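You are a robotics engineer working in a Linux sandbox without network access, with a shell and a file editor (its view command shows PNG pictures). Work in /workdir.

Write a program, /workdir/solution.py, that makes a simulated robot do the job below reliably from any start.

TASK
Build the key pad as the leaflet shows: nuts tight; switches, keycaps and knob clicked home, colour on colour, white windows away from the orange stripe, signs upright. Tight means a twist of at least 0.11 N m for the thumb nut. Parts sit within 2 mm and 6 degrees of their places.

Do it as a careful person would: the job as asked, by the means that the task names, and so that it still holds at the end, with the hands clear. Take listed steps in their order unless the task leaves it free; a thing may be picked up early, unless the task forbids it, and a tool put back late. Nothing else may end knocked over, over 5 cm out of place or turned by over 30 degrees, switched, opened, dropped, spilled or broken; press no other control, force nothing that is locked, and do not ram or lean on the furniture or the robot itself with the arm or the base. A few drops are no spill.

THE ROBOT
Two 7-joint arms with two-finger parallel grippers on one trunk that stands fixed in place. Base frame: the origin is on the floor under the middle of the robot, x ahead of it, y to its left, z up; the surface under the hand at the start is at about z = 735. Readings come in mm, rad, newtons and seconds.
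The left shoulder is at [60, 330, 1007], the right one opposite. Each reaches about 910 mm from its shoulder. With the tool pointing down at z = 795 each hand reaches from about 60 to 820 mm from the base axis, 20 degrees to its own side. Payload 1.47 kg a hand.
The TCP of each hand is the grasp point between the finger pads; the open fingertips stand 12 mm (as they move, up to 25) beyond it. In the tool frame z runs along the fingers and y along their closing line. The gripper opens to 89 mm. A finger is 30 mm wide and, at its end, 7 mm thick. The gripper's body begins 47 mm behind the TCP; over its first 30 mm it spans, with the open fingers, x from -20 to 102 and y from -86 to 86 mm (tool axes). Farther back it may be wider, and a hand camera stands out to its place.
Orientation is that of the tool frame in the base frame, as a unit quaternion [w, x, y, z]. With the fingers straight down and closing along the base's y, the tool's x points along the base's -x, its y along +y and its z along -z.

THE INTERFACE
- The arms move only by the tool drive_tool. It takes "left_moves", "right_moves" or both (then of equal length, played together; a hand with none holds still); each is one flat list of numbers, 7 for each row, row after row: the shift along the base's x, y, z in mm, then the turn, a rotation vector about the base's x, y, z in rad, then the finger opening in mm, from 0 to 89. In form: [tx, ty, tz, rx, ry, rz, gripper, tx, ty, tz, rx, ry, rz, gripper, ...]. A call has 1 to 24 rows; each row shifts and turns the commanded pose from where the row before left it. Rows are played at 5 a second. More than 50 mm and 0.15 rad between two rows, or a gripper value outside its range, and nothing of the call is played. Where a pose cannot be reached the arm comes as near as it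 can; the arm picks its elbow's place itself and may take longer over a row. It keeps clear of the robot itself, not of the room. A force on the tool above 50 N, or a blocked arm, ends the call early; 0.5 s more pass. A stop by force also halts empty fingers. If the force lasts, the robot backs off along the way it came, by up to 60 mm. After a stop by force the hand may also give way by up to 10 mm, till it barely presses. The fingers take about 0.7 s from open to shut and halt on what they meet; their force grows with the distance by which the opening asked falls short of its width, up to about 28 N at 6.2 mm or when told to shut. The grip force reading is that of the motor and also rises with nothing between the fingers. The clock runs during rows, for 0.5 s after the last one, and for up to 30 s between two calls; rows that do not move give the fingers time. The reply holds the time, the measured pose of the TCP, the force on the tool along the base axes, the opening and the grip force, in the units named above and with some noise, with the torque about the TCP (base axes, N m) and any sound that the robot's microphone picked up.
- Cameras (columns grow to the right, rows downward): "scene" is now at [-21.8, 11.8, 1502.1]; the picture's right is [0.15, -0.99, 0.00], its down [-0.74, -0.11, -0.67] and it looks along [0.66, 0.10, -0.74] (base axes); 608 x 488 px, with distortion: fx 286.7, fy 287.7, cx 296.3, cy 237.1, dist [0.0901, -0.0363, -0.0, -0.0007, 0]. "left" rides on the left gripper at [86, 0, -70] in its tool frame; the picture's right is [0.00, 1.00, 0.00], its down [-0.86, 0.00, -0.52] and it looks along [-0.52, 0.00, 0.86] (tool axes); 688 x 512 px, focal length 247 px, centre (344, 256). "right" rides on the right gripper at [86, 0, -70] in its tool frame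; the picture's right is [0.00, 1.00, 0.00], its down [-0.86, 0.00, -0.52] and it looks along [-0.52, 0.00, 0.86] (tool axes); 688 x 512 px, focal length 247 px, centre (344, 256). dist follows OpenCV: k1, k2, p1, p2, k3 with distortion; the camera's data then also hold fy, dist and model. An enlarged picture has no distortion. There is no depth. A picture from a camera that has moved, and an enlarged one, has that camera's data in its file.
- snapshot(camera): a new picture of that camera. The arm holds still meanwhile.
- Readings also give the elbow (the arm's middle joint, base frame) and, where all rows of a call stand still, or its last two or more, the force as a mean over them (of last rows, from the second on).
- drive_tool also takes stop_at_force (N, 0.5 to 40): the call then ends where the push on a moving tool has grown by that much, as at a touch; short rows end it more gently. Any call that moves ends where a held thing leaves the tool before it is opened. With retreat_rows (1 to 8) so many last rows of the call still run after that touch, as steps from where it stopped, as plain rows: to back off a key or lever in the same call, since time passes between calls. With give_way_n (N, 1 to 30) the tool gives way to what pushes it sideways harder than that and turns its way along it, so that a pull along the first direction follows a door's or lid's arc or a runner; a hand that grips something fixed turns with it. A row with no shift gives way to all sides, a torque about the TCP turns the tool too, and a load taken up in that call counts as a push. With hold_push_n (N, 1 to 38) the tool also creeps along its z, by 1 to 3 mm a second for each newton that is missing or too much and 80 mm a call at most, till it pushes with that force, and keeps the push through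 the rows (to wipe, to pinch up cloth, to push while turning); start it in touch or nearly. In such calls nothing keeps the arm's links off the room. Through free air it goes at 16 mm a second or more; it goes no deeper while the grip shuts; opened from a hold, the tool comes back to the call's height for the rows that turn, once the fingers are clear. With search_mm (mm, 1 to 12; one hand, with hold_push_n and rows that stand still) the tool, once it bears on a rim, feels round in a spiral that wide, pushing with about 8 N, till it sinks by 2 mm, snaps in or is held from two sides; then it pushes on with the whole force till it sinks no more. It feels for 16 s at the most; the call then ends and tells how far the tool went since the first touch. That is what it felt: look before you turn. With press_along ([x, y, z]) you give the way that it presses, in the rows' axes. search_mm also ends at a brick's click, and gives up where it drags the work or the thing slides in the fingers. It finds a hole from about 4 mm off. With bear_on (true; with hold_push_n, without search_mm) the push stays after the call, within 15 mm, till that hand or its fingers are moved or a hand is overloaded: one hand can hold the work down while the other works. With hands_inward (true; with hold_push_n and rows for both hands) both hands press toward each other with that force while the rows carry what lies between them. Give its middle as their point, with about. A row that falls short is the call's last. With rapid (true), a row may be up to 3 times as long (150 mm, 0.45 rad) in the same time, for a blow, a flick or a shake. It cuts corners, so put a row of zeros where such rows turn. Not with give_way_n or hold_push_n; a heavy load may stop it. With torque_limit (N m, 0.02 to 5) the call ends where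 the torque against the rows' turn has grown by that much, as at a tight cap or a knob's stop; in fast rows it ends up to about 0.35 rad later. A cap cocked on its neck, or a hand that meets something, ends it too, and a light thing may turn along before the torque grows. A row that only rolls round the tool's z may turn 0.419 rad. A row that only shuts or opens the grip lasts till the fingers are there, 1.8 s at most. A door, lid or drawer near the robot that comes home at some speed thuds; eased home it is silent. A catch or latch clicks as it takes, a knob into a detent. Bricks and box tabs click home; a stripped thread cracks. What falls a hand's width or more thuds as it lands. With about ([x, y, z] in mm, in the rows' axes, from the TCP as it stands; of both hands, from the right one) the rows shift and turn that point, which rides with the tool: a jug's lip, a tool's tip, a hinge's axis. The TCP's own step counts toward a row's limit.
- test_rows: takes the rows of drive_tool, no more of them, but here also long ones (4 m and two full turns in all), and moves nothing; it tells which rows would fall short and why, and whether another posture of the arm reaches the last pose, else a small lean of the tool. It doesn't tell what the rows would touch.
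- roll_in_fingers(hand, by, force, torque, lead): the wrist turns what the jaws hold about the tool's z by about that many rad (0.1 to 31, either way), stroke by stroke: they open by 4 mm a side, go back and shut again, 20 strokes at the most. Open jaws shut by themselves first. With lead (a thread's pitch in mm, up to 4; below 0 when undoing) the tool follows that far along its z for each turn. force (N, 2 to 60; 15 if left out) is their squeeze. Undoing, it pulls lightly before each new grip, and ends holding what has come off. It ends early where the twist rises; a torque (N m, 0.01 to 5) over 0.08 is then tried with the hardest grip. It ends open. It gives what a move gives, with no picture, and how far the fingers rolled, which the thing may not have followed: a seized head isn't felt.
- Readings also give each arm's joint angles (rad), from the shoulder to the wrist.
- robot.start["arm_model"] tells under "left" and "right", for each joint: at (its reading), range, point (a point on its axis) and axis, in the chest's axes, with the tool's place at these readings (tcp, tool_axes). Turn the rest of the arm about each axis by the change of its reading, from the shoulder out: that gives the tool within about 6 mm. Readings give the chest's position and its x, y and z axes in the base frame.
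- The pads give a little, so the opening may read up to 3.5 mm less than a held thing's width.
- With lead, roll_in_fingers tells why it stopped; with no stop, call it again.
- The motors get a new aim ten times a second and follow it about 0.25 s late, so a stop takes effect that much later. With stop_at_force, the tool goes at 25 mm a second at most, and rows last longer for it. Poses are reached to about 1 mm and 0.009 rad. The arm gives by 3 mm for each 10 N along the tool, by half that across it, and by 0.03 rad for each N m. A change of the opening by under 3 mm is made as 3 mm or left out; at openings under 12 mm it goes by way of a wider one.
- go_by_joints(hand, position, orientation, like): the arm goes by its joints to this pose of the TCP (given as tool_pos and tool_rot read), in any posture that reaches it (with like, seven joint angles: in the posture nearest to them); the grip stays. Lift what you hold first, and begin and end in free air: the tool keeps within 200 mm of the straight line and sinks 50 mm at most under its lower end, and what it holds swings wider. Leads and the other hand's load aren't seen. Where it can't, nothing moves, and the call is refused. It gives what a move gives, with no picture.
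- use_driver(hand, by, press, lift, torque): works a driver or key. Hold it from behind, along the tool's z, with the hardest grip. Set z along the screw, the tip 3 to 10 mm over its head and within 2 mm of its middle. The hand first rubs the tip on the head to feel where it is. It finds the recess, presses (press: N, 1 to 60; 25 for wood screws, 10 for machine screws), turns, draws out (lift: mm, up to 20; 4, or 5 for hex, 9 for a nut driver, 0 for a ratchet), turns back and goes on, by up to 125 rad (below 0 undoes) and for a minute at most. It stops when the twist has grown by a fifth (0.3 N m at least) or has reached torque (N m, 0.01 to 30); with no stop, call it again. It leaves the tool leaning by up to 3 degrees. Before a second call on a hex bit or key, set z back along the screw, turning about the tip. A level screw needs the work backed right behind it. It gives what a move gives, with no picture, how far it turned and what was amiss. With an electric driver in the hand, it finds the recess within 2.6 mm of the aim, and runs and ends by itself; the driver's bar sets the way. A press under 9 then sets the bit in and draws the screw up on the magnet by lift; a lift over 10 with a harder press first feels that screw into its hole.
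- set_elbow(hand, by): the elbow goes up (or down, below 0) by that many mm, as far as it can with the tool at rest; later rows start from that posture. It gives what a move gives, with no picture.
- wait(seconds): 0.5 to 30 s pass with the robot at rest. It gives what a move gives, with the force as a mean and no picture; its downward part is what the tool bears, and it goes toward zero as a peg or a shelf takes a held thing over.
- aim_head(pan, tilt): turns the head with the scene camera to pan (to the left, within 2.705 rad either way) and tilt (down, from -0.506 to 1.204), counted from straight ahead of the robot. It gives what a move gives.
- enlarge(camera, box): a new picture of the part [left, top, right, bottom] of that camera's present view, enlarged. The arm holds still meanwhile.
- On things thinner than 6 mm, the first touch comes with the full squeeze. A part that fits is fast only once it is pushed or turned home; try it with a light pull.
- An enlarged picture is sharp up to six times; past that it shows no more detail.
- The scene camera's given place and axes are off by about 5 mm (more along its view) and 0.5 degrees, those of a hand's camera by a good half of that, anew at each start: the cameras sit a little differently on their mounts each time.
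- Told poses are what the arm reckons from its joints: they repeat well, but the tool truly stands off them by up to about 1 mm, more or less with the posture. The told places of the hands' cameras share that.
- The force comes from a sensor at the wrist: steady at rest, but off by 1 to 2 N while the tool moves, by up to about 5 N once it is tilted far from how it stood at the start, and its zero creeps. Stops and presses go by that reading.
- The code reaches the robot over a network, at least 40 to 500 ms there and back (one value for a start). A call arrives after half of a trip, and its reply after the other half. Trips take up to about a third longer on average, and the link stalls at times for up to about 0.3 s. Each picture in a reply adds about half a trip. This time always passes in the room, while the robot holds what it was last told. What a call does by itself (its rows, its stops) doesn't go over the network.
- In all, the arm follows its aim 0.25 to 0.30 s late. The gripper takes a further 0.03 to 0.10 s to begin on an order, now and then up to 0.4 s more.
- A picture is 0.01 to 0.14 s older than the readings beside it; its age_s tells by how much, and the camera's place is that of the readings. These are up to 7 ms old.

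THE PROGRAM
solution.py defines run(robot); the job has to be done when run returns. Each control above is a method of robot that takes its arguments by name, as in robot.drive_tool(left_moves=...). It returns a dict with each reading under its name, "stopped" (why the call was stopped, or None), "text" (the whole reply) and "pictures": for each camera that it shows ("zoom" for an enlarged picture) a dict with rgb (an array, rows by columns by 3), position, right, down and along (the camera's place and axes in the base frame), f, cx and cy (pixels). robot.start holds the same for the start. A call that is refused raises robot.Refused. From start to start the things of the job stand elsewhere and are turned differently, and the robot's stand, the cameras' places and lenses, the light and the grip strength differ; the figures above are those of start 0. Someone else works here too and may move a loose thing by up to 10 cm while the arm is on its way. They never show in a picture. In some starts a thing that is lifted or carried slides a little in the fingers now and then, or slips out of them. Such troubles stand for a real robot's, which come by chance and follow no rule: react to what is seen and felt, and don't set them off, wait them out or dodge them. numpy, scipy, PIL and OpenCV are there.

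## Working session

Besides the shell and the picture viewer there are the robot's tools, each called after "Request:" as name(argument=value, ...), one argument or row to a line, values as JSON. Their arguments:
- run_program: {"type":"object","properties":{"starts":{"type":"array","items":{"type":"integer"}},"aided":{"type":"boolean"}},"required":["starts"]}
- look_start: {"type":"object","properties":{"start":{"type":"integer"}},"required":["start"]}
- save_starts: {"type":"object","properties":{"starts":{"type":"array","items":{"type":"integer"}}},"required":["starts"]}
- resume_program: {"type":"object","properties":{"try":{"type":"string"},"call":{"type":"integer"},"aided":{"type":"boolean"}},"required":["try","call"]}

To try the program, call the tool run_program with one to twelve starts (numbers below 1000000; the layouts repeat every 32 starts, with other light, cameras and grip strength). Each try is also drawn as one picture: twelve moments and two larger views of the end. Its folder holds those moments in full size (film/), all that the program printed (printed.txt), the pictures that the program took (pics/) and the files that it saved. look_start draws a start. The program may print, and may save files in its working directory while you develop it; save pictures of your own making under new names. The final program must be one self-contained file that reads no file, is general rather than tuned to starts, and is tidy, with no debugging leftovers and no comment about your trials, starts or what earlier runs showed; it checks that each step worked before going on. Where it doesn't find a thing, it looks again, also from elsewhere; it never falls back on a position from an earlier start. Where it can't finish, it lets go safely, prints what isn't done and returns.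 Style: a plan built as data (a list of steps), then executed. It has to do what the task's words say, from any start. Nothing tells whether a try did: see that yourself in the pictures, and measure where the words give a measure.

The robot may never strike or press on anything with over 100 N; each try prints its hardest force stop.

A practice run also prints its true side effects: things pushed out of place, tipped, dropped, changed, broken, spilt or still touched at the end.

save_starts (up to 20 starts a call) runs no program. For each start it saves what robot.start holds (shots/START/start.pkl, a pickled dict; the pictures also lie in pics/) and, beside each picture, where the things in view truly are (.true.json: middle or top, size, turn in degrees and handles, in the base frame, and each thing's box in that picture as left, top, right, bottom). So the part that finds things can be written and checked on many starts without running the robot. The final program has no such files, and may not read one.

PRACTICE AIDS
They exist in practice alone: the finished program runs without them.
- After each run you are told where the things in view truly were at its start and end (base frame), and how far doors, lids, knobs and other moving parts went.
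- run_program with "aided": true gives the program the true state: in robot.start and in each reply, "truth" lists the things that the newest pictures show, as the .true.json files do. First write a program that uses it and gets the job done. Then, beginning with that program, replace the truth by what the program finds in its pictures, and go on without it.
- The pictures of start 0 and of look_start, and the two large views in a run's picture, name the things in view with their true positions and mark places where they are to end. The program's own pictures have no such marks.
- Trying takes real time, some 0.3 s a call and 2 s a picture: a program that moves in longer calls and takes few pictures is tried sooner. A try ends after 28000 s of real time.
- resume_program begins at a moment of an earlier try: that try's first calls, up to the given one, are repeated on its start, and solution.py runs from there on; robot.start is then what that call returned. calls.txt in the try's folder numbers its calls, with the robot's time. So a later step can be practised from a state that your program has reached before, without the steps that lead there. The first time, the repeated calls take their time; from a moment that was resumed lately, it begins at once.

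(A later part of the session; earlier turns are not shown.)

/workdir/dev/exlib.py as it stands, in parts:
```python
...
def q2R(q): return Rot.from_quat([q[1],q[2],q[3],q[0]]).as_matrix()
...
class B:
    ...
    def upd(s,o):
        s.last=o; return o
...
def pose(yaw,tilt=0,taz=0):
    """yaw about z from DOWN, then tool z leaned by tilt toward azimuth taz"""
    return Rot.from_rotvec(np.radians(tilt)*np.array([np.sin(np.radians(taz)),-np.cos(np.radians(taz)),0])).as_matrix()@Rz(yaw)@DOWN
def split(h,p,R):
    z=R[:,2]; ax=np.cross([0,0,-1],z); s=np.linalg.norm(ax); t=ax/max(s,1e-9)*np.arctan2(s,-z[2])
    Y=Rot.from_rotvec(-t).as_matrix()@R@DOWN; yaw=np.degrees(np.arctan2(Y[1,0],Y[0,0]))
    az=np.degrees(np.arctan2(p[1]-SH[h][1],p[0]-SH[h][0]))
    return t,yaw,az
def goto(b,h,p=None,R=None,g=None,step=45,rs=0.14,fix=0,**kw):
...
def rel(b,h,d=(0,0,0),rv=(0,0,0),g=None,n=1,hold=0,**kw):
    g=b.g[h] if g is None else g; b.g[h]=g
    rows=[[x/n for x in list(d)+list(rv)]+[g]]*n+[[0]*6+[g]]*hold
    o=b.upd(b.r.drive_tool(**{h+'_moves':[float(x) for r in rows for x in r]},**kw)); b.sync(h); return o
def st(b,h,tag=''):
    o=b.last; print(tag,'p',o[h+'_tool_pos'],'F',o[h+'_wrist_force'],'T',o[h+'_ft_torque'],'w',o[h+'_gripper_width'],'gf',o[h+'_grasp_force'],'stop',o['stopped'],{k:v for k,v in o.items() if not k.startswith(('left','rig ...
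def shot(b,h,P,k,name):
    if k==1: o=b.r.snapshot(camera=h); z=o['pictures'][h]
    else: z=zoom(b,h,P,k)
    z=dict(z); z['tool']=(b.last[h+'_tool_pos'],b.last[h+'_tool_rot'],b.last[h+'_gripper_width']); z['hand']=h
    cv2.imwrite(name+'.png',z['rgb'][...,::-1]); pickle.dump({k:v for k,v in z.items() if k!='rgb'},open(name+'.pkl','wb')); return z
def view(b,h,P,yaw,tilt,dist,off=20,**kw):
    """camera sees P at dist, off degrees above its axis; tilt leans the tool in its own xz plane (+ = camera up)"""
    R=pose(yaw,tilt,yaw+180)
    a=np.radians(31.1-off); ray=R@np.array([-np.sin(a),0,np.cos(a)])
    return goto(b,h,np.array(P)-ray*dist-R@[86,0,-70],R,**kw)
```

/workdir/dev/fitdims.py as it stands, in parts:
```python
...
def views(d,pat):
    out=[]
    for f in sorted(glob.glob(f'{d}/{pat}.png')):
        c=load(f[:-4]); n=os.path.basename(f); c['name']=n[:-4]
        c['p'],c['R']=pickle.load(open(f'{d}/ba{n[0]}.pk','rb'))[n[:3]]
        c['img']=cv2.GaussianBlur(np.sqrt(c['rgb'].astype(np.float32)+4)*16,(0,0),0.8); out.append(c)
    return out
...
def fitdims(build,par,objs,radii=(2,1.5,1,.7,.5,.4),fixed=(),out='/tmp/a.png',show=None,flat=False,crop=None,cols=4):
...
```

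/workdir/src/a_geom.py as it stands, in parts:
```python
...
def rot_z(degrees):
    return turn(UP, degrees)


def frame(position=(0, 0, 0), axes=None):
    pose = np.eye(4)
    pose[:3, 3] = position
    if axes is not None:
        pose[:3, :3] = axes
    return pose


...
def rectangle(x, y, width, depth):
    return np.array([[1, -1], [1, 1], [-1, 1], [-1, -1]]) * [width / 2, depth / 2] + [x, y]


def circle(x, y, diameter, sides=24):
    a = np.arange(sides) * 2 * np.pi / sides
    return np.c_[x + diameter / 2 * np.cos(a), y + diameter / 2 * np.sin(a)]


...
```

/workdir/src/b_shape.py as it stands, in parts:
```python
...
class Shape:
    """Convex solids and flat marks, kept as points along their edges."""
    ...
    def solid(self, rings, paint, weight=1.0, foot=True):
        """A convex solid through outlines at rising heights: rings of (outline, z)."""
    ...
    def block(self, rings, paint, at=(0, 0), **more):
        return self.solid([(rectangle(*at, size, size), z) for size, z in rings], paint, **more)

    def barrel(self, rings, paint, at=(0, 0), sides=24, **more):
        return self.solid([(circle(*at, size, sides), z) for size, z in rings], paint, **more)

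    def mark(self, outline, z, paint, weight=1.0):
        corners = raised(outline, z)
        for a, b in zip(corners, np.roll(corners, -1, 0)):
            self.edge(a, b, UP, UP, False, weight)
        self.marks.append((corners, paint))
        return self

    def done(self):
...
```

View /tmp/a.png

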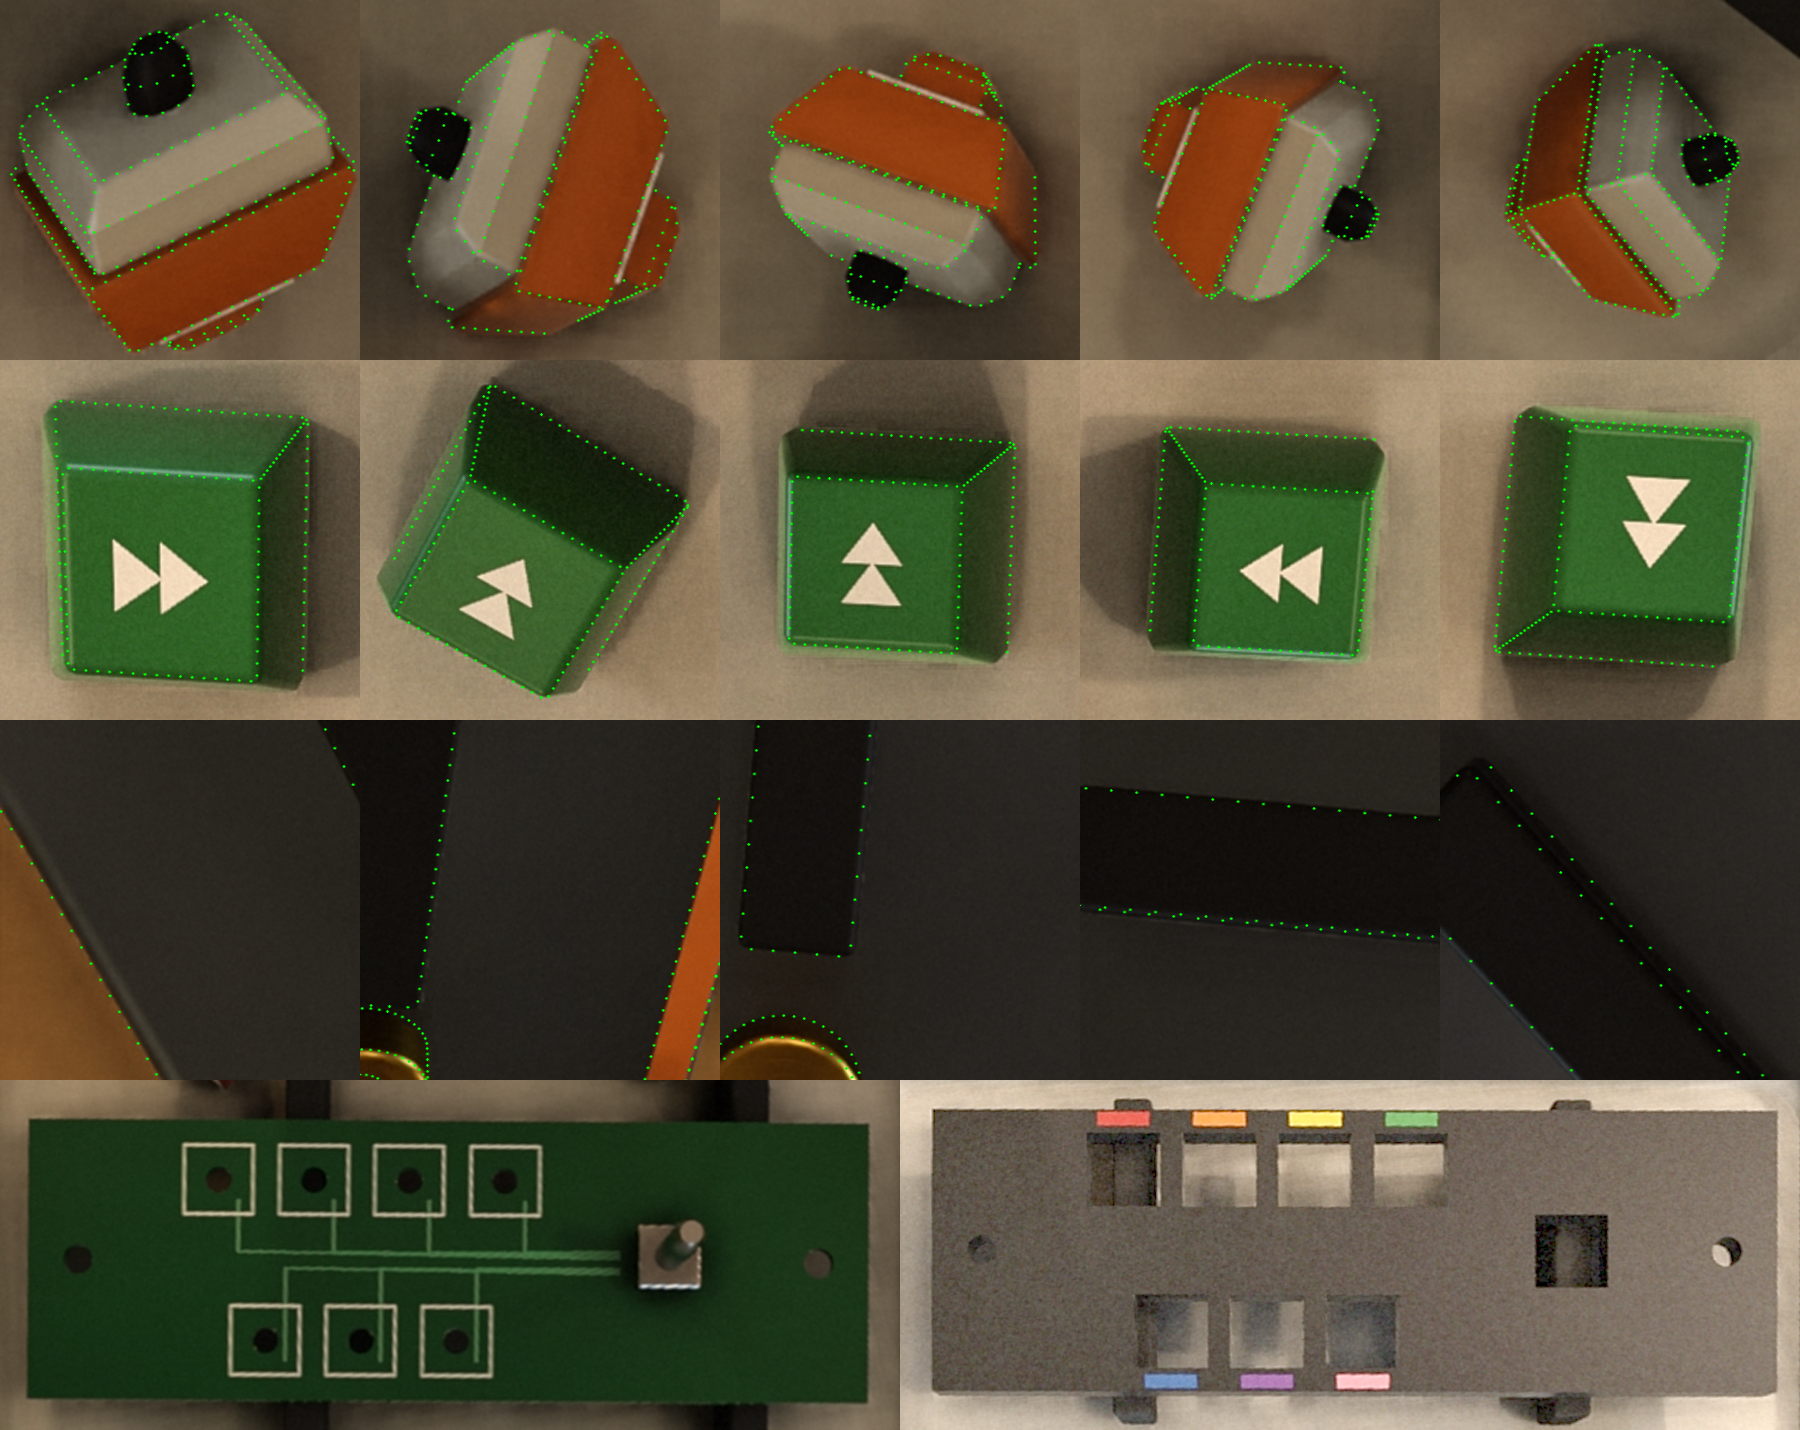

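```bash
cd /workdir; rm /tmp/a.png; cat > /tmp/t.py <<'E'
exec(open('/workdir/dev/fitdims.py').read())
d='/workdir/runs/007_start0'
def keys(x0,x1,p,y): return [(x0+p*i,y) for i in range(4)]+[(x1+p*i,-y) for i in range(3)]
def board(L,W,x0,x1,p,y,hd,dx,sd,ex,es,eh,d1,d2,h1,h2,so,si):
    s=Shape(2).solid([(rectangle(0,0,L,W),-1.6),(rectangle(0,0,L,W),0)],'g')
    for k in keys(x0,x1,p,y): s.mark(circle(*k,hd,12),.02,'k').mark(rectangle(*k,so,so),.02,'k').mark(rectangle(*k,si,si),.02,'k')
    for x in(-dx,dx): s.mark(circle(x,0,sd,16),.02,'k')
    s.spacing=.8; s.block([(es,0),(es,eh)],'s',at=(ex,0)).barrel([(d1,eh),(d1,h1),(d2,h2)],'s',at=(ex,0),sides=16)
    return s.done()
fitdims(board,dict(L=168,W=56,x0=-46,x1=-36.6,p=19.05,y=16,hd=5,dx=74,sd=5.6,ex=44,es=12.4,eh=5,d1=6,d2=4.2,h1=18.5,h2=20,so=14.8,si=13.4),[(frame([743.6,372.2,752.6],rot_z(-97.3)),views(d,'L1[1-5]b')+views(d,'L*shaft'))],radii=(1.5,1,1,.7,.5,.4),show=[7,8],cols=2,out='/tmp/1.png',flat=True)
def plate(L,W,x0,x1,p,y,hs,dx,sd,ex,es,my,mw,md,th):
    s=Shape(2).solid([(rectangle(0,0,L,W),-th),(rectangle(0,0,L,W),0)],'g')
    for k in keys(x0,x1,p,y): s.mark(rectangle(*k,hs,hs),.02,'k').mark(rectangle(k[0],np.sign(k[1])*my,mw,md),.05,'k')
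    for x in(-dx,dx): s.mark(circle(x,0,sd,16),.02,'k')
    return s.mark(rectangle(ex,0,es,es),.02,'k').done()
fitdims(plate,dict(L=168,W=56,x0=-46,x1=-36.6,p=19.05,y=16,hs=14.3,dx=74,sd=5.6,ex=44,es=14,my=26.2,mw=10.4,md=3,th=5),[(frame([716.5,-104,756],rot_z(-95)),views(d,'R0*b'))],radii=(2,1.5,1,.7,.5),show=[2],cols=1,out='/tmp/2.png',flat=True)
def knob(D,h,D2,h2): return Shape(1).barrel([(D,0),(D,h),(D2,h2)],'s',sides=36).done()
V=views(d,'R*knob'); 
fitdims(knob,dict(D=21,h=17,D2=20,h2=18),[(frame([648,-150,739]),V)],radii=(6,5,4,3,2,1.5,1,.7,.5),crop=170,cols=6,out='/tmp/3.png',flat=True)
def nut(D,h,hd): return Shape(1).barrel([(D,0),(D,h)],'s',sides=36).mark(circle(0,0,hd,16),h+.02,'k').done()
fitdims(nut,dict(D=19,h=12,hd=5),[(frame([554,2,739]),views(d,'R*nut'))],radii=(2,1.5,1,.7,.5),crop=130,cols=6,out='/tmp/4.png',flat=True)
r=lambda i:cv2.imread(f'/tmp/{i}.png'); w=lambda i:cv2.resize(i,(1500,int(i.shape[0]*1500/i.shape[1])),interpolation=cv2.INTER_AREA)
cv2.imwrite('/tmp/a.png',np.vstack([w(np.hstack([r(1),r(2)])),w(r(3)),w(r(4))]))
E
time python3 /tmp/t.py
```

```text
{'L': 167.59, 'W': 55.66, 'x0': -45.92, 'x1': -36.44, 'p': 19.05, 'y': 15.99, 'hd': 5.02, 'dx': 73.84, 'sd': 5.99, 'ex': 42.96, 'es': 11.98, 'eh': 4.32, 'd1': 5.89, 'd2': 4.17, 'h1': 18.71, 'h2': 20.04, 'so': 14.91, 'si': 12.48}
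[742.86 372.49 753.17] tilt 0.0 yaw -97.29
{'L': 168.76, 'W': 56.22, 'x0': -46.18, 'x1': -36.6, 'p': 19.11, 'y': 16.09, 'hs': 14.65, 'dx': 74.37, 'sd': 5.8, 'ex': 43.3, 'es': 14.46, 'my': 26.12, 'mw': 10.47, 'md': 2.77, 'th': 4.78}
[ 716.83 -104.01  756.33] tilt 0.0 yaw -95.1
{'D': 21.51, 'h': 16.97, 'D2': 20.92, 'h2': 17.52}
[ 644.91 -152.84  739.48] tilt 0.0 yaw -0.01
{'D': 19.07, 'h': 11.52, 'hd': 5.74}
[553.6    2.39 739.79] tilt 0.0 yaw 4.26
real	0m11.612s
user	0m11.565s
sys	0m0.146s
```

View /tmp/a.png

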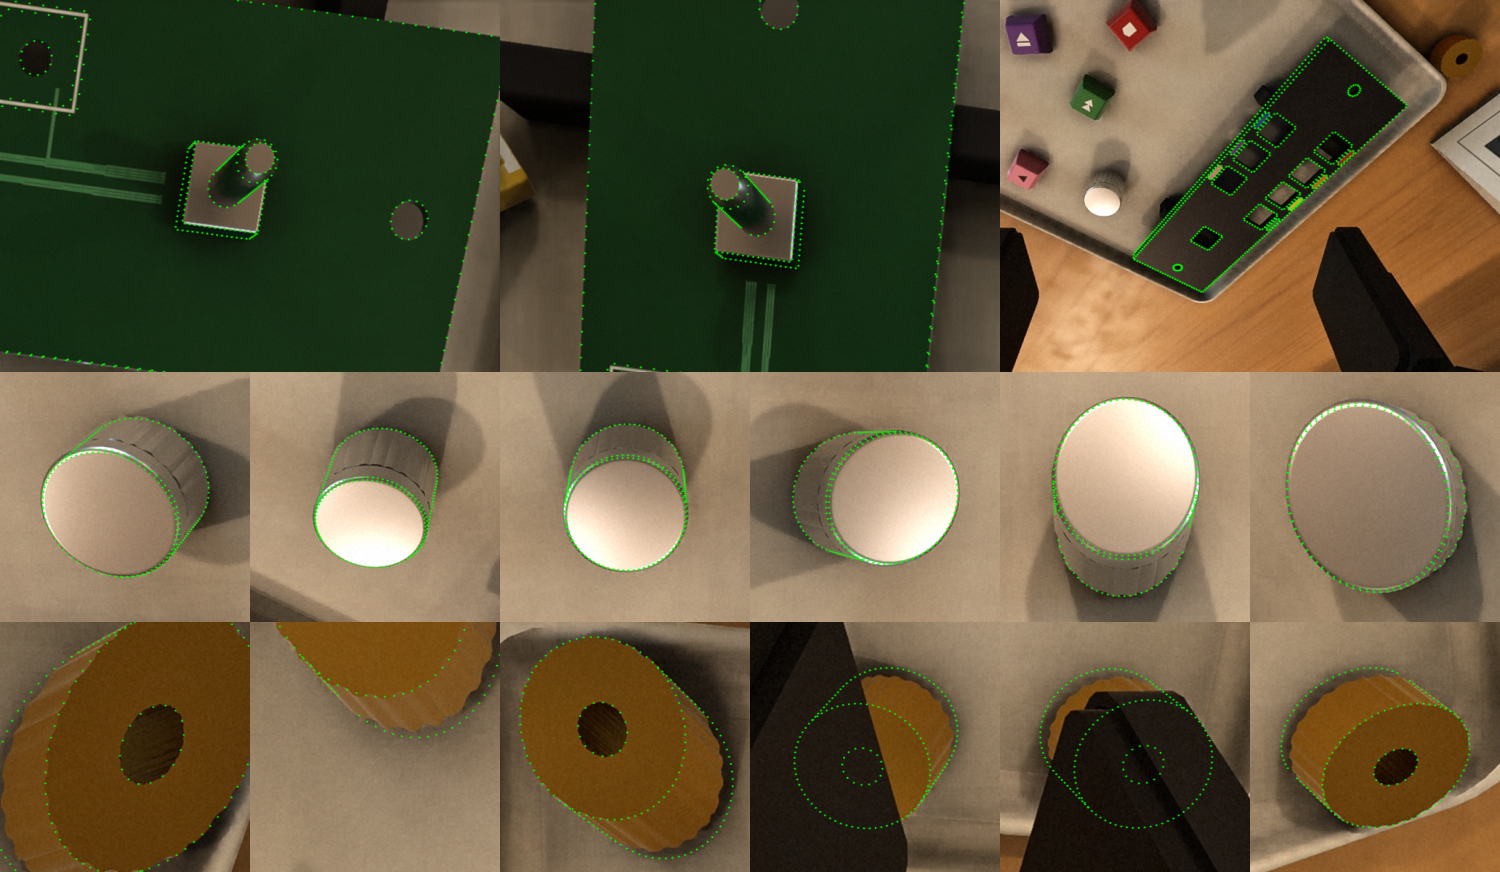

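```bash
cd /workdir
cat > dev/ex5.py <<'E'
def run(robot):
    b=B(robot); h='left'
    goto(b,'right',[350,-300,1050])
    goto(b,h,[600,200,820],pose(90),g=24)
    def pr(t):
        o=b.last; e=Rot.from_matrix(q2R(o[h+'_tool_rot'])@pose(90).T).as_rotvec()*1000; print(t,np.round(np.array(o[h+'_tool_pos'])-[600,200,820],1),np.round(e))
    pr('arr'); b.upd(robot.wait(seconds=1)); pr('wait')
    for i in range(4):
        rel(b,h,[0,0,10],hold=1); pr('up'); rel(b,h,[0,0,-10],hold=1); pr('down')
    for i in range(6):
        rel(b,h,[.3,0,-2],hold=1); pr('x+.3')
    for i in range(6):
        rel(b,h,[0,.3,0],hold=1); pr('y+.3 only')
    for i in range(4):
        rows=[0,0,2,0,0,0,24, 0,.3,-2,0,0,0,24, 0,0,0,0,0,0,24]; b.upd(robot.drive_tool(left_moves=rows)); pr('y+.3 bounce')
    for i in range(6):
        e=np.array([600,200,820])-b.last[h+'_tool_pos']; rv=Rot.from_matrix(pose(90)@q2R(b.last[h+'_tool_rot']).T).as_rotvec()
        rows=[0,0,2,0,0,0,24, e[0],e[1],e[2]-2,*rv,24, 0,0,0,0,0,0,24]; b.upd(robot.drive_tool(left_moves=[float(x) for x in rows])); pr('servo bounce')
    # loose?
    def probe(p,d,yaw,tag):
        goto(b,h,[p[0],p[1],810],pose(yaw),g=0); goto(b,h,p); st(b,h,tag); rel(b,h,d,n=12,stop_at_force=12); st(b,h,tag); rel(b,h,-np.array(d)*.4); rel(b,h,[0,0,45])
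    probe([590,143,766],[20,0,0],85,'base')
    probe([668,389,767],[-20,0,0],83,'foam')
    probe([530,400,765],[20,0,0],83,'tray')
    goto(b,h,[620,280,900],pose(180),g=89); shot(b,h,0,1,'after')
E
cat dev/exlib.py dev/ex5.py > solution.py
```

```text
(no output)
```

Request:
run_program(
  starts=[0],
  aided=true,
)

```text
start 0: the program ran to its end; ended at 71 s after 50 calls; force stops 0; side effects: none; picture: runs/008_start0/film.png
truly, at the start (base frame, mm): key pad base middle [640.0, 139.0, 752.0], turned -95.0 degrees; circuit board middle [744.0, 372.0, 762.0], turned -97.0 degrees; switch plate middle [716.0, -103.0, 753.0], turned -95.0 degrees; thumb nut middle [762.0, 8.0, 741.0], turned -156.0 degrees; thumb nut middle [554.0, 2.0, 745.0], turned 5.0 degrees; red key switch middle [797.0, 413.0, 748.0], turned -55.0 degrees; red keycap middle [615.0, -59.0, 745.0], turned -22.0 degrees; orange key switch middle [686.0, 448.0, 746.0], turned 70.0 degrees; orange keycap middle [555.0, -135.0, 745.0], turned -95.0 degrees; yellow key switch middle [787.0, 320.0, 749.0], turned 115.0 degrees; yellow keycap middle [563.0, -44.0, 745.0], turned -95.0 degrees; green key switch middle [705.0, 503.0, 743.0], turned 145.0 degrees; green keycap middle [614.0, -102.0, 745.0], turned 87.0 degrees; blue key switch middle [681.0, 372.0, 748.0], turned 89.0 degrees; blue keycap middle [611.0, -25.0, 745.0], turned -95.0 degrees; purple key switch middle [639.0, 324.0, 754.0], turned -97.0 degrees
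truly, at the end (base frame, mm): key pad base middle [649.0, 139.0, 752.0], turned -95.0 degrees; circuit board middle [734.0, 372.0, 762.0], turned -97.0 degrees; switch plate middle [716.0, -103.0, 753.0], turned -95.0 degrees; thumb nut middle [762.0, 8.0, 741.0], turned -156.0 degrees; thumb nut middle [554.0, 2.0, 745.0], turned 5.0 degrees; red key switch middle [781.0, 426.0, 747.0], turned 130.0 degrees; red keycap middle [615.0, -59.0, 745.0], turned -22.0 degrees; orange key switch middle [677.0, 447.0, 746.0], turned 70.0 degrees; orange keycap middle [555.0, -135.0, 745.0], turned -95.0 degrees; yellow key switch middle [776.0, 316.0, 747.0], turned 121.0 degrees; yellow keycap middle [563.0, -44.0, 745.0], turned -95.0 degrees; green key switch middle [705.0, 503.0, 743.0], turned 145.0 degrees; green keycap middle [614.0, -102.0, 745.0], turned 87.0 degrees; blue key switch middle [687.0, 372.0, 746.0], turned 92.0 degrees; blue keycap middle [611.0, -25.0, 745.0], turned -95.0 degrees; purple key switch middle [629.0, 324.0, 754.0], turned -97.0 degrees
arr [ 0.2  0.1 -0.4] [ 0.  0. -3.]
wait [-0.4  0.3 -0.6] [ 0.  3. -3.]
up [-1.   0.4  9.4] [ 0.  3. -3.]
down [ 0.   0.  -0.6] [ 0.  3. -3.]
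up [-0.9  0.1  9.2] [ 0.  3. -3.]
down [-0.3 -0.1 -0.4] [ 1.  1. -3.]
up [-0.7 -0.2  9.6] [ 0.  3. -3.]
down [ 0.1 -0.1 -0.3] [ 0.  3. -1.]
up [-0.1 -0.4  8.6] [-1.  1. -3.]
down [-0.1 -0.3 -0.3] [ 0.  3. -1.]
x+.3 [-0.3 -0.2 -2.6] [ 0.  3. -1.]
x+.3 [ 0.  -0.3 -4.5] [ 0.  3. -1.]
x+.3 [ 1.   0.1 -6.8] [ 0.  3. -1.]
x+.3 [ 0.6  0.  -9. ] [ 0.  3. -1.]
x+.3 [  0.6   0.  -11.1] [ 0.  3. -1.]
x+.3 [  1.8   0.2 -13.1] [ 0.  3. -3.]
y+.3 only [  1.7   0.2 -13.1] [ 0.  3. -3.]
y+.3 only [  1.7   0.2 -13.1] [ 0.  3. -3.]
y+.3 only [  1.7   1.3 -13. ] [ 0.  3. -3.]
y+.3 only [  1.7   1.1 -13. ] [ 0.  3. -3.]
y+.3 only [  1.7   1.1 -13. ] [ 0.  3. -3.]
y+.3 only [  1.7   1.1 -13. ] [ 0.  3. -3.]
y+.3 bounce [  1.5   2.2 -12.4] [ 0.  3. -3.]
y+.3 bounce [  1.3   2.2 -12.9] [ 0.  3. -3.]
y+.3 bounce [  1.3   3.2 -12.3] [ 0.  3. -3.]
y+.3 bounce [  1.3   3.2 -12.3] [ 0.  3. -3.]
servo bounce [0.4 0.3 0.2] [0. 0. 6.]
servo bounce [-0.5 -0.3 -0.1] [ 0.  0. -3.]
servo bounce [ 0.4  0.  -0.1] [ 0.  0. -3.]
servo bounce [ 0.3  0.  -0.1] [0. 0. 6.]
servo bounce [-0.7 -0.3  0.3] [ 0.  3. -3.]
servo bounce [ 0.3  0.  -0.2] [ 1. -7. -3.]
base p [589.9, 141.3, 767.7] F [0.2, 0.0, 0.3] T [0.01, 0.03, 0.0] w 0.0 gf 22.3 stop None {'time_s': 44.4}
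base p [605.7, 140.6, 766.8] F [0.0, 0.0, 0.2] T [0.0, 0.0, 0.0] w 0.0 gf 23.0 stop stopped in row 12 (left hand): the force on the tool changed by as much as was asked; the commanded pose now lies on the row's line, as far along as the tool got {'time_s': 47.6, 'stopped in row 12 (left hand)': "the force on the tool changed by as much as was asked; the commanded pose now lies on the row's line, as far along as the tool got"}
foam p [667.8, 388.2, 765.3] F [2.1, 0.2, -0.1] T [0.04, 0.12, 0.0] w 0.0 gf 22.7 stop None {'time_s': 52.9}
foam p [648.0, 388.4, 767.3] F [1.8, 0.5, 1.1] T [0.0, -0.08, 0.0] w 0.0 gf 22.6 stop None {'time_s': 56.0}
tray p [529.2, 400.3, 765.2] F [0.1, 0.0, 0.4] T [0.0, 0.01, 0.0] w 0.0 gf 22.8 stop None {'time_s': 62.4}
tray p [549.7, 399.8, 765.7] F [-2.6, 0.1, 1.0] T [0.01, 0.02, -0.01] w 0.0 gf 22.7 stop None {'time_s': 65.5}
```

```bash
cd /workdir; cat runs/008*/printed.txt | cut -c1-130 | head -34
```

```text
arr [ 0.2  0.1 -0.4] [ 0.  0. -3.]
wait [-0.4  0.3 -0.6] [ 0.  3. -3.]
up [-1.   0.4  9.4] [ 0.  3. -3.]
down [ 0.   0.  -0.6] [ 0.  3. -3.]
up [-0.9  0.1  9.2] [ 0.  3. -3.]
down [-0.3 -0.1 -0.4] [ 1.  1. -3.]
up [-0.7 -0.2  9.6] [ 0.  3. -3.]
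down [ 0.1 -0.1 -0.3] [ 0.  3. -1.]
up [-0.1 -0.4  8.6] [-1.  1. -3.]
down [-0.1 -0.3 -0.3] [ 0.  3. -1.]
x+.3 [-0.3 -0.2 -2.6] [ 0.  3. -1.]
x+.3 [ 0.  -0.3 -4.5] [ 0.  3. -1.]
x+.3 [ 1.   0.1 -6.8] [ 0.  3. -1.]
x+.3 [ 0.6  0.  -9. ] [ 0.  3. -1.]
x+.3 [  0.6   0.  -11.1] [ 0.  3. -1.]
x+.3 [  1.8   0.2 -13.1] [ 0.  3. -3.]
y+.3 only [  1.7   0.2 -13.1] [ 0.  3. -3.]
y+.3 only [  1.7   0.2 -13.1] [ 0.  3. -3.]
y+.3 only [  1.7   1.3 -13. ] [ 0.  3. -3.]
y+.3 only [  1.7   1.1 -13. ] [ 0.  3. -3.]
y+.3 only [  1.7   1.1 -13. ] [ 0.  3. -3.]
y+.3 only [  1.7   1.1 -13. ] [ 0.  3. -3.]
y+.3 bounce [  1.5   2.2 -12.4] [ 0.  3. -3.]
y+.3 bounce [  1.3   2.2 -12.9] [ 0.  3. -3.]
y+.3 bounce [  1.3   3.2 -12.3] [ 0.  3. -3.]
y+.3 bounce [  1.3   3.2 -12.3] [ 0.  3. -3.]
servo bounce [0.4 0.3 0.2] [0. 0. 6.]
servo bounce [-0.5 -0.3 -0.1] [ 0.  0. -3.]
servo bounce [ 0.4  0.  -0.1] [ 0.  0. -3.]
servo bounce [ 0.3  0.  -0.1] [0. 0. 6.]
servo bounce [-0.7 -0.3  0.3] [ 0.  3. -3.]
servo bounce [ 0.3  0.  -0.2] [ 1. -7. -3.]
base p [589.9, 141.3, 767.7] F [0.2, 0.0, 0.3] T [0.01, 0.03, 0.0] w 0.0 gf 22.3 stop None {'time_s': 44.4}
base p [605.7, 140.6, 766.8] F [0.0, 0.0, 0.2] T [0.0, 0.0, 0.0] w 0.0 gf 23.0 stop stopped in row 12 (left hand): the force on th
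```

```bash
cd /workdir
cat > dev/ex6.py <<'E'
def run(robot):
    b=B(robot); T={t['name']+str(t['centre'][0]):t for t in robot.start['truth']}; import json
    def go(h,p,R,g=None): goto(b,h,p,R,g); rel(b,h,hold=0)
    for h,y,yaw in(('left',200,60),('right',-200,-60)):
        n=h[0].upper(); go(h,[450,y,900],pose(yaw),89)
        shot(b,h,0,1,f'G{n}89')
        for s in(-1,1): shot(b,h,b.p[h]+b.R[h]@[8,s*50,0],3,f'G{n}89_{s}')
        go(h,None,None,24); rel(b,h,hold=2); shot(b,h,b.p[h]+b.R[h]@[8,0,5],3,f'G{n}24')
    go('right',[400,-330,1000],pose(-90),89)
    def station(h,i,P,yaw,tilt,dist,tiles):
        view(b,h,P,yaw,tilt,dist,off=16,g=89); rel(b,h); n=f'{h[0].upper()}{i:02d}'; shot(b,h,P,1,n+'a')
        for k,d in enumerate(tiles): shot(b,h,np.array(P)+[*d,0],2.2,n+f't{k}')
    Q=[(-110,0),(110,0)]
    station('left',0,[660,130,740],130,20,350,Q); station('left',1,[660,430,740],130,20,350,Q)
    station('left',2,[660,430,740],235,20,350,Q); station('left',3,[660,130,740],215,20,350,Q)
    t=[t for t in T.values() if 'key switch' in t['name']]; c=np.mean([x['centre'] for x in t],0)
    for i,(yaw,tilt,dy) in enumerate(((270,25,-50),(90,25,50))):
        view(b,'left',[min(c[0],680),c[1],745],yaw,tilt,230,off=15); rel(b,'left'); shot(b,'left',0,1,f'L{i+4:02d}a')
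        for x in t: shot(b,'left',x['centre'],6,f'L{i+4:02d}sw_'+x['name'].split()[0])
    go('left',[400,400,1000],pose(90))
    station('right',0,[660,-70,740],-130,20,350,Q); station('right',1,[660,-70,740],-215,20,350,Q)
    t=[t for t in T.values() if 'keycap' in t['name'] or 'nut' in t['name']]; c=np.mean([x['centre'] for x in t],0)
    for i,(yaw,tilt) in enumerate(((-250,15),(-70,15))):
        view(b,'right',c,yaw,tilt,220,off=15); rel(b,'right'); shot(b,'right',0,1,f'R{i+2:02d}a')
        for k,x in enumerate(t[i::2]): shot(b,'right',x['centre'],6,f'R{i+2:02d}cap_'+x['name'].split()[0]+str(k))
    json.dump(list(T.values()),open('truth.json','w'))
E
cat dev/exlib.py dev/ex6.py > solution.py
```

```text
(no output)
```

Request:
run_program(
  starts=[1,2,4,5],
  aided=true,
)

```text
start 1: the program ran to its end; ended at 71 s after 85 calls; force stops 0; side effects: none; picture: runs/009_start1/film.png
truly, at the start (base frame, mm): key pad base middle [601.0, 208.0, 752.0], turned -86.0 degrees; circuit board middle [672.0, 497.0, 761.0], turned 94.0 degrees; switch plate middle [712.0, -20.0, 753.0], turned -86.0 degrees; thumb nut middle [641.0, 40.0, 745.0], turned -86.0 degrees; thumb nut middle [644.0, -9.0, 745.0], turned -86.0 degrees; red key switch middle [505.0, 381.0, 749.0], turned -128.0 degrees; red keycap middle [601.0, -52.0, 745.0], turned -14.0 degrees; orange key switch middle [604.0, 489.0, 747.0], turned 18.0 degrees; orange keycap middle [514.0, -122.0, 741.0], turned -19.0 degrees; yellow key switch middle [545.0, 530.0, 748.0], turned -7.0 degrees; yellow keycap middle [530.0, 13.0, 745.0], turned 93.0 degrees; green key switch middle [599.0, 527.0, 748.0], turned -101.0 degrees; green keycap middle [556.0, -83.0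, 745.0], turned 32.0 degrees; blue key switch middle [499.0, 498.0, 747.0], turned -3.0 degrees; blue keycap middle [596.0, 42.0, 745.0], turned -86.0 degrees; purple key switch middle [743.0, 440.0, 742.0], turned 143.0 degrees
truly, at the end (base frame, mm): key pad base middle [601.0, 208.0, 752.0], turned -86.0 degrees; circuit board middle [672.0, 497.0, 761.0], turned 94.0 degrees; switch plate middle [712.0, -20.0, 753.0], turned -86.0 degrees; thumb nut middle [641.0, 40.0, 745.0], turned -86.0 degrees; thumb nut middle [644.0, -9.0, 745.0], turned -86.0 degrees; red key switch middle [505.0, 381.0, 749.0], turned -128.0 degrees; red keycap middle [601.0, -52.0, 745.0], turned -14.0 degrees; orange key switch middle [604.0, 489.0, 747.0], turned 18.0 degrees; orange keycap middle [514.0, -122.0, 741.0], turned -19.0 degrees; yellow key switch middle [545.0, 530.0, 748.0], turned -7.0 degrees; yellow keycap middle [530.0, 13.0, 745.0], turned 93.0 degrees; green key switch middle [599.0, 527.0, 748.0], turned -101.0 degrees; green keycap middle [556.0, -83.0, 745.0], turned 32.0 degrees; blue key switch middle [499.0, 498.0, 747.0], turned -3.0 degrees; blue keycap middle [596.0, 42.0, 745.0], turned -86.0 degrees; purple key switch middle [743.0, 440.0, 742.0], turned 143.0 degrees

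start 2: the program ran to its end; ended at 93 s after 85 calls; force stops 0; side effects: none; picture: runs/009_start2/film.png
truly, at the start (base frame, mm): key pad base middle [723.0, 153.0, 752.0], turned -94.0 degrees; circuit board middle [824.0, 382.0, 762.0], turned -94.0 degrees; switch plate middle [803.0, -89.0, 753.0], turned -94.0 degrees; thumb nut middle [740.0, -2.0, 745.0], turned -177.0 degrees; thumb nut middle [686.0, -34.0, 745.0], turned 150.0 degrees; red key switch middle [762.0, 446.0, 746.0], turned -85.0 degrees; red keycap middle [601.0, -85.0, 741.0], turned -88.0 degrees; orange key switch middle [575.0, 410.0, 743.0], turned 176.0 degrees; orange keycap middle [642.0, -123.0, 745.0], turned -94.0 degrees; yellow key switch middle [582.0, 498.0, 742.0], turned -11.0 degrees; yellow keycap middle [648.0, -32.0, 745.0], turned -94.0 degrees; green key switch middle [681.0, 484.0, 748.0], turned -171.0 degrees; green keycap middle [690.0, -104.0, 745.0], turned -94.0 degrees; blue key switch middle [654.0, 360.0, 747.0], turned -115.0 degrees; blue keycap middle [648.0, 7.0, 745.0], turned 37.0 degrees; purple key switch middle [904.0, 408.0, 743.0], turned 124.0 degrees
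truly, at the end (base frame, mm): key pad base middle [723.0, 153.0, 752.0], turned -94.0 degrees; circuit board middle [824.0, 382.0, 762.0], turned -94.0 degrees; switch plate middle [803.0, -89.0, 753.0], turned -94.0 degrees; thumb nut middle [740.0, -2.0, 745.0], turned -177.0 degrees; thumb nut middle [686.0, -34.0, 745.0], turned 150.0 degrees; red key switch middle [762.0, 446.0, 746.0], turned -85.0 degrees; red keycap middle [601.0, -85.0, 741.0], turned -88.0 degrees; orange key switch middle [575.0, 410.0, 743.0], turned 176.0 degrees; orange keycap middle [642.0, -123.0, 745.0], turned -94.0 degrees; yellow key switch middle [582.0, 498.0, 742.0], turned -11.0 degrees; yellow keycap middle [648.0, -32.0, 745.0], turned -94.0 degrees; green key switch middle [681.0, 484.0, 748.0], turned -171.0 degrees; green keycap middle [690.0, -104.0, 745.0], turned -94.0 degrees; blue key switch middle [654.0, 360.0, 747.0], turned -115.0 degrees; blue keycap middle [648.0, 7.0, 745.0], turned 37.0 degrees; purple key switch middle [904.0, 408.0, 743.0], turned 124.0 degrees

start 4: the program ran to its end; ended at 81 s after 85 calls; force stops 0; side effects: none; picture: runs/009_start4/film.png
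truly, at the start (base frame, mm): key pad base middle [609.0, 253.0, 752.0], turned -78.0 degrees; circuit board middle [643.0, 502.0, 762.0], turned -78.0 degrees; switch plate middle [754.0, 44.0, 753.0], turned -78.0 degrees; thumb nut middle [744.0, 159.0, 741.0], turned -99.0 degrees; thumb nut middle [782.0, -68.0, 741.0], turned -58.0 degrees; red key switch middle [568.0, 531.0, 748.0], turned -152.0 degrees; red keycap middle [551.0, 5.0, 741.0], turned 86.0 degrees; orange key switch middle [736.0, 539.0, 742.0], turned -166.0 degrees; orange keycap middle [609.0, -34.0, 745.0], turned -78.0 degrees; yellow key switch middle [462.0, 402.0, 742.0], turned 29.0 degrees; yellow keycap middle [632.0, 75.0, 745.0], turned -134.0 degrees; green key switch middle [555.0, 599.0, 742.0], turned -135.0 degrees; green keycap middle [575.0, -134.0, 741.0], turned 87.0 degrees; blue key switch middle [476.0, 560.0, 747.0], turned 12.0 degrees; blue keycap middle [691.0, 13.0, 745.0], turned 112.0 degrees; purple key switch middle [577.0, 502.0, 748.0], turned 20.0 degrees
truly, at the end (base frame, mm): key pad base middle [609.0, 253.0, 752.0], turned -78.0 degrees; circuit board middle [643.0, 502.0, 762.0], turned -78.0 degrees; switch plate middle [754.0, 44.0, 753.0], turned -78.0 degrees; thumb nut middle [744.0, 159.0, 741.0], turned -99.0 degrees; thumb nut middle [782.0, -68.0, 741.0], turned -58.0 degrees; red key switch middle [568.0, 531.0, 748.0], turned -152.0 degrees; red keycap middle [551.0, 5.0, 741.0], turned 86.0 degrees; orange key switch middle [736.0, 539.0, 742.0], turned -166.0 degrees; orange keycap middle [609.0, -34.0, 745.0], turned -78.0 degrees; yellow key switch middle [462.0, 402.0, 742.0], turned 29.0 degrees; yellow keycap middle [632.0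, 75.0, 745.0], turned -134.0 degrees; green key switch middle [555.0, 599.0, 742.0], turned -135.0 degrees; green keycap middle [575.0, -134.0, 741.0], turned 87.0 degrees; blue key switch middle [476.0, 560.0, 747.0], turned 12.0 degrees; blue keycap middle [691.0, 13.0, 745.0], turned 112.0 degrees; purple key switch middle [577.0, 502.0, 748.0], turned 20.0 degrees

start 5: the program ran to its end; ended at 97 s after 85 calls; force stops 0; side effects: none; picture: runs/009_start5/film.png
truly, at the start (base frame, mm): key pad base middle [690.0, 148.0, 752.0], turned -86.0 degrees; circuit board middle [756.0, 390.0, 762.0], turned -88.0 degrees; switch plate middle [801.0, -81.0, 753.0], turned -86.0 degrees; thumb nut middle [707.0, -18.0, 745.0], turned 66.0 degrees; thumb nut middle [734.0, -70.0, 745.0], turned -86.0 degrees; red key switch middle [541.0, 486.0, 742.0], turned -21.0 degrees; red keycap middle [688.0, -65.0, 745.0], turned -86.0 degrees; orange key switch middle [830.0, 444.0, 742.0], turned -97.0 degrees; orange keycap middle [717.0, -176.0, 745.0], turned -161.0 degrees; yellow key switch middle [797.0, 366.0, 746.0], turned 109.0 degrees; yellow keycap middle [641.0, -44.0, 745.0], turned -86.0 degrees; green key switch middle [552.0, 308.0, 744.0], turned 95.0 degrees; green keycap middle [691.0, -110.0, 745.0], turned -86.0 degrees; blue key switch middle [691.0, 349.0, 746.0], turned -97.0 degrees; blue keycap middle [626.0, -3.0, 745.0], turned -28.0 degrees; purple key switch middle [607.0, 476.0, 748.0], turned -125.0 degrees
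truly, at the end (base frame, mm): key pad base middle [690.0, 148.0, 752.0], turned -86.0 degrees; circuit board middle [756.0, 390.0, 762.0], turned -88.0 degrees; switch plate middle [801.0, -81.0, 753.0], turned -86.0 degrees; thumb nut middle [707.0, -18.0, 745.0], turned 66.0 degrees; thumb nut middle [734.0, -70.0, 745.0], turned -86.0 degrees; red key switch middle [541.0, 486.0, 742.0], turned -21.0 degrees; red keycap middle [688.0, -65.0, 745.0], turned -86.0 degrees; orange key switch middle [830.0, 444.0, 742.0], turned -97.0 degrees; orange keycap middle [717.0, -176.0, 745.0], turned -161.0 degrees; yellow key switch middle [797.0, 366.0, 746.0], turned 109.0 degrees; yellow keycap middle [641.0, -44.0, 745.0], turned -86.0 degrees; green key switch middle [552.0, 308.0, 744.0], turned 95.0 degrees; green keycap middle [691.0, -110.0, 745.0], turned -86.0 degrees; blue key switch middle [691.0, 349.0, 746.0], turned -97.0 degrees; blue keycap middle [626.0, -3.0, 745.0], turned -28.0 degrees; purple key switch middle [607.0, 476.0, 748.0], turned -125.0 degrees
```

```bash
cd /workdir; ls runs; df -h . | tail -1
```

```text
002_start1
003_start0
004_start0
005_start0
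006_start0
007_start0
008_start0
009_start1
009_start2
009_start4
009_start5
/dev/vda        252G  1.8G   80G   3% /
```

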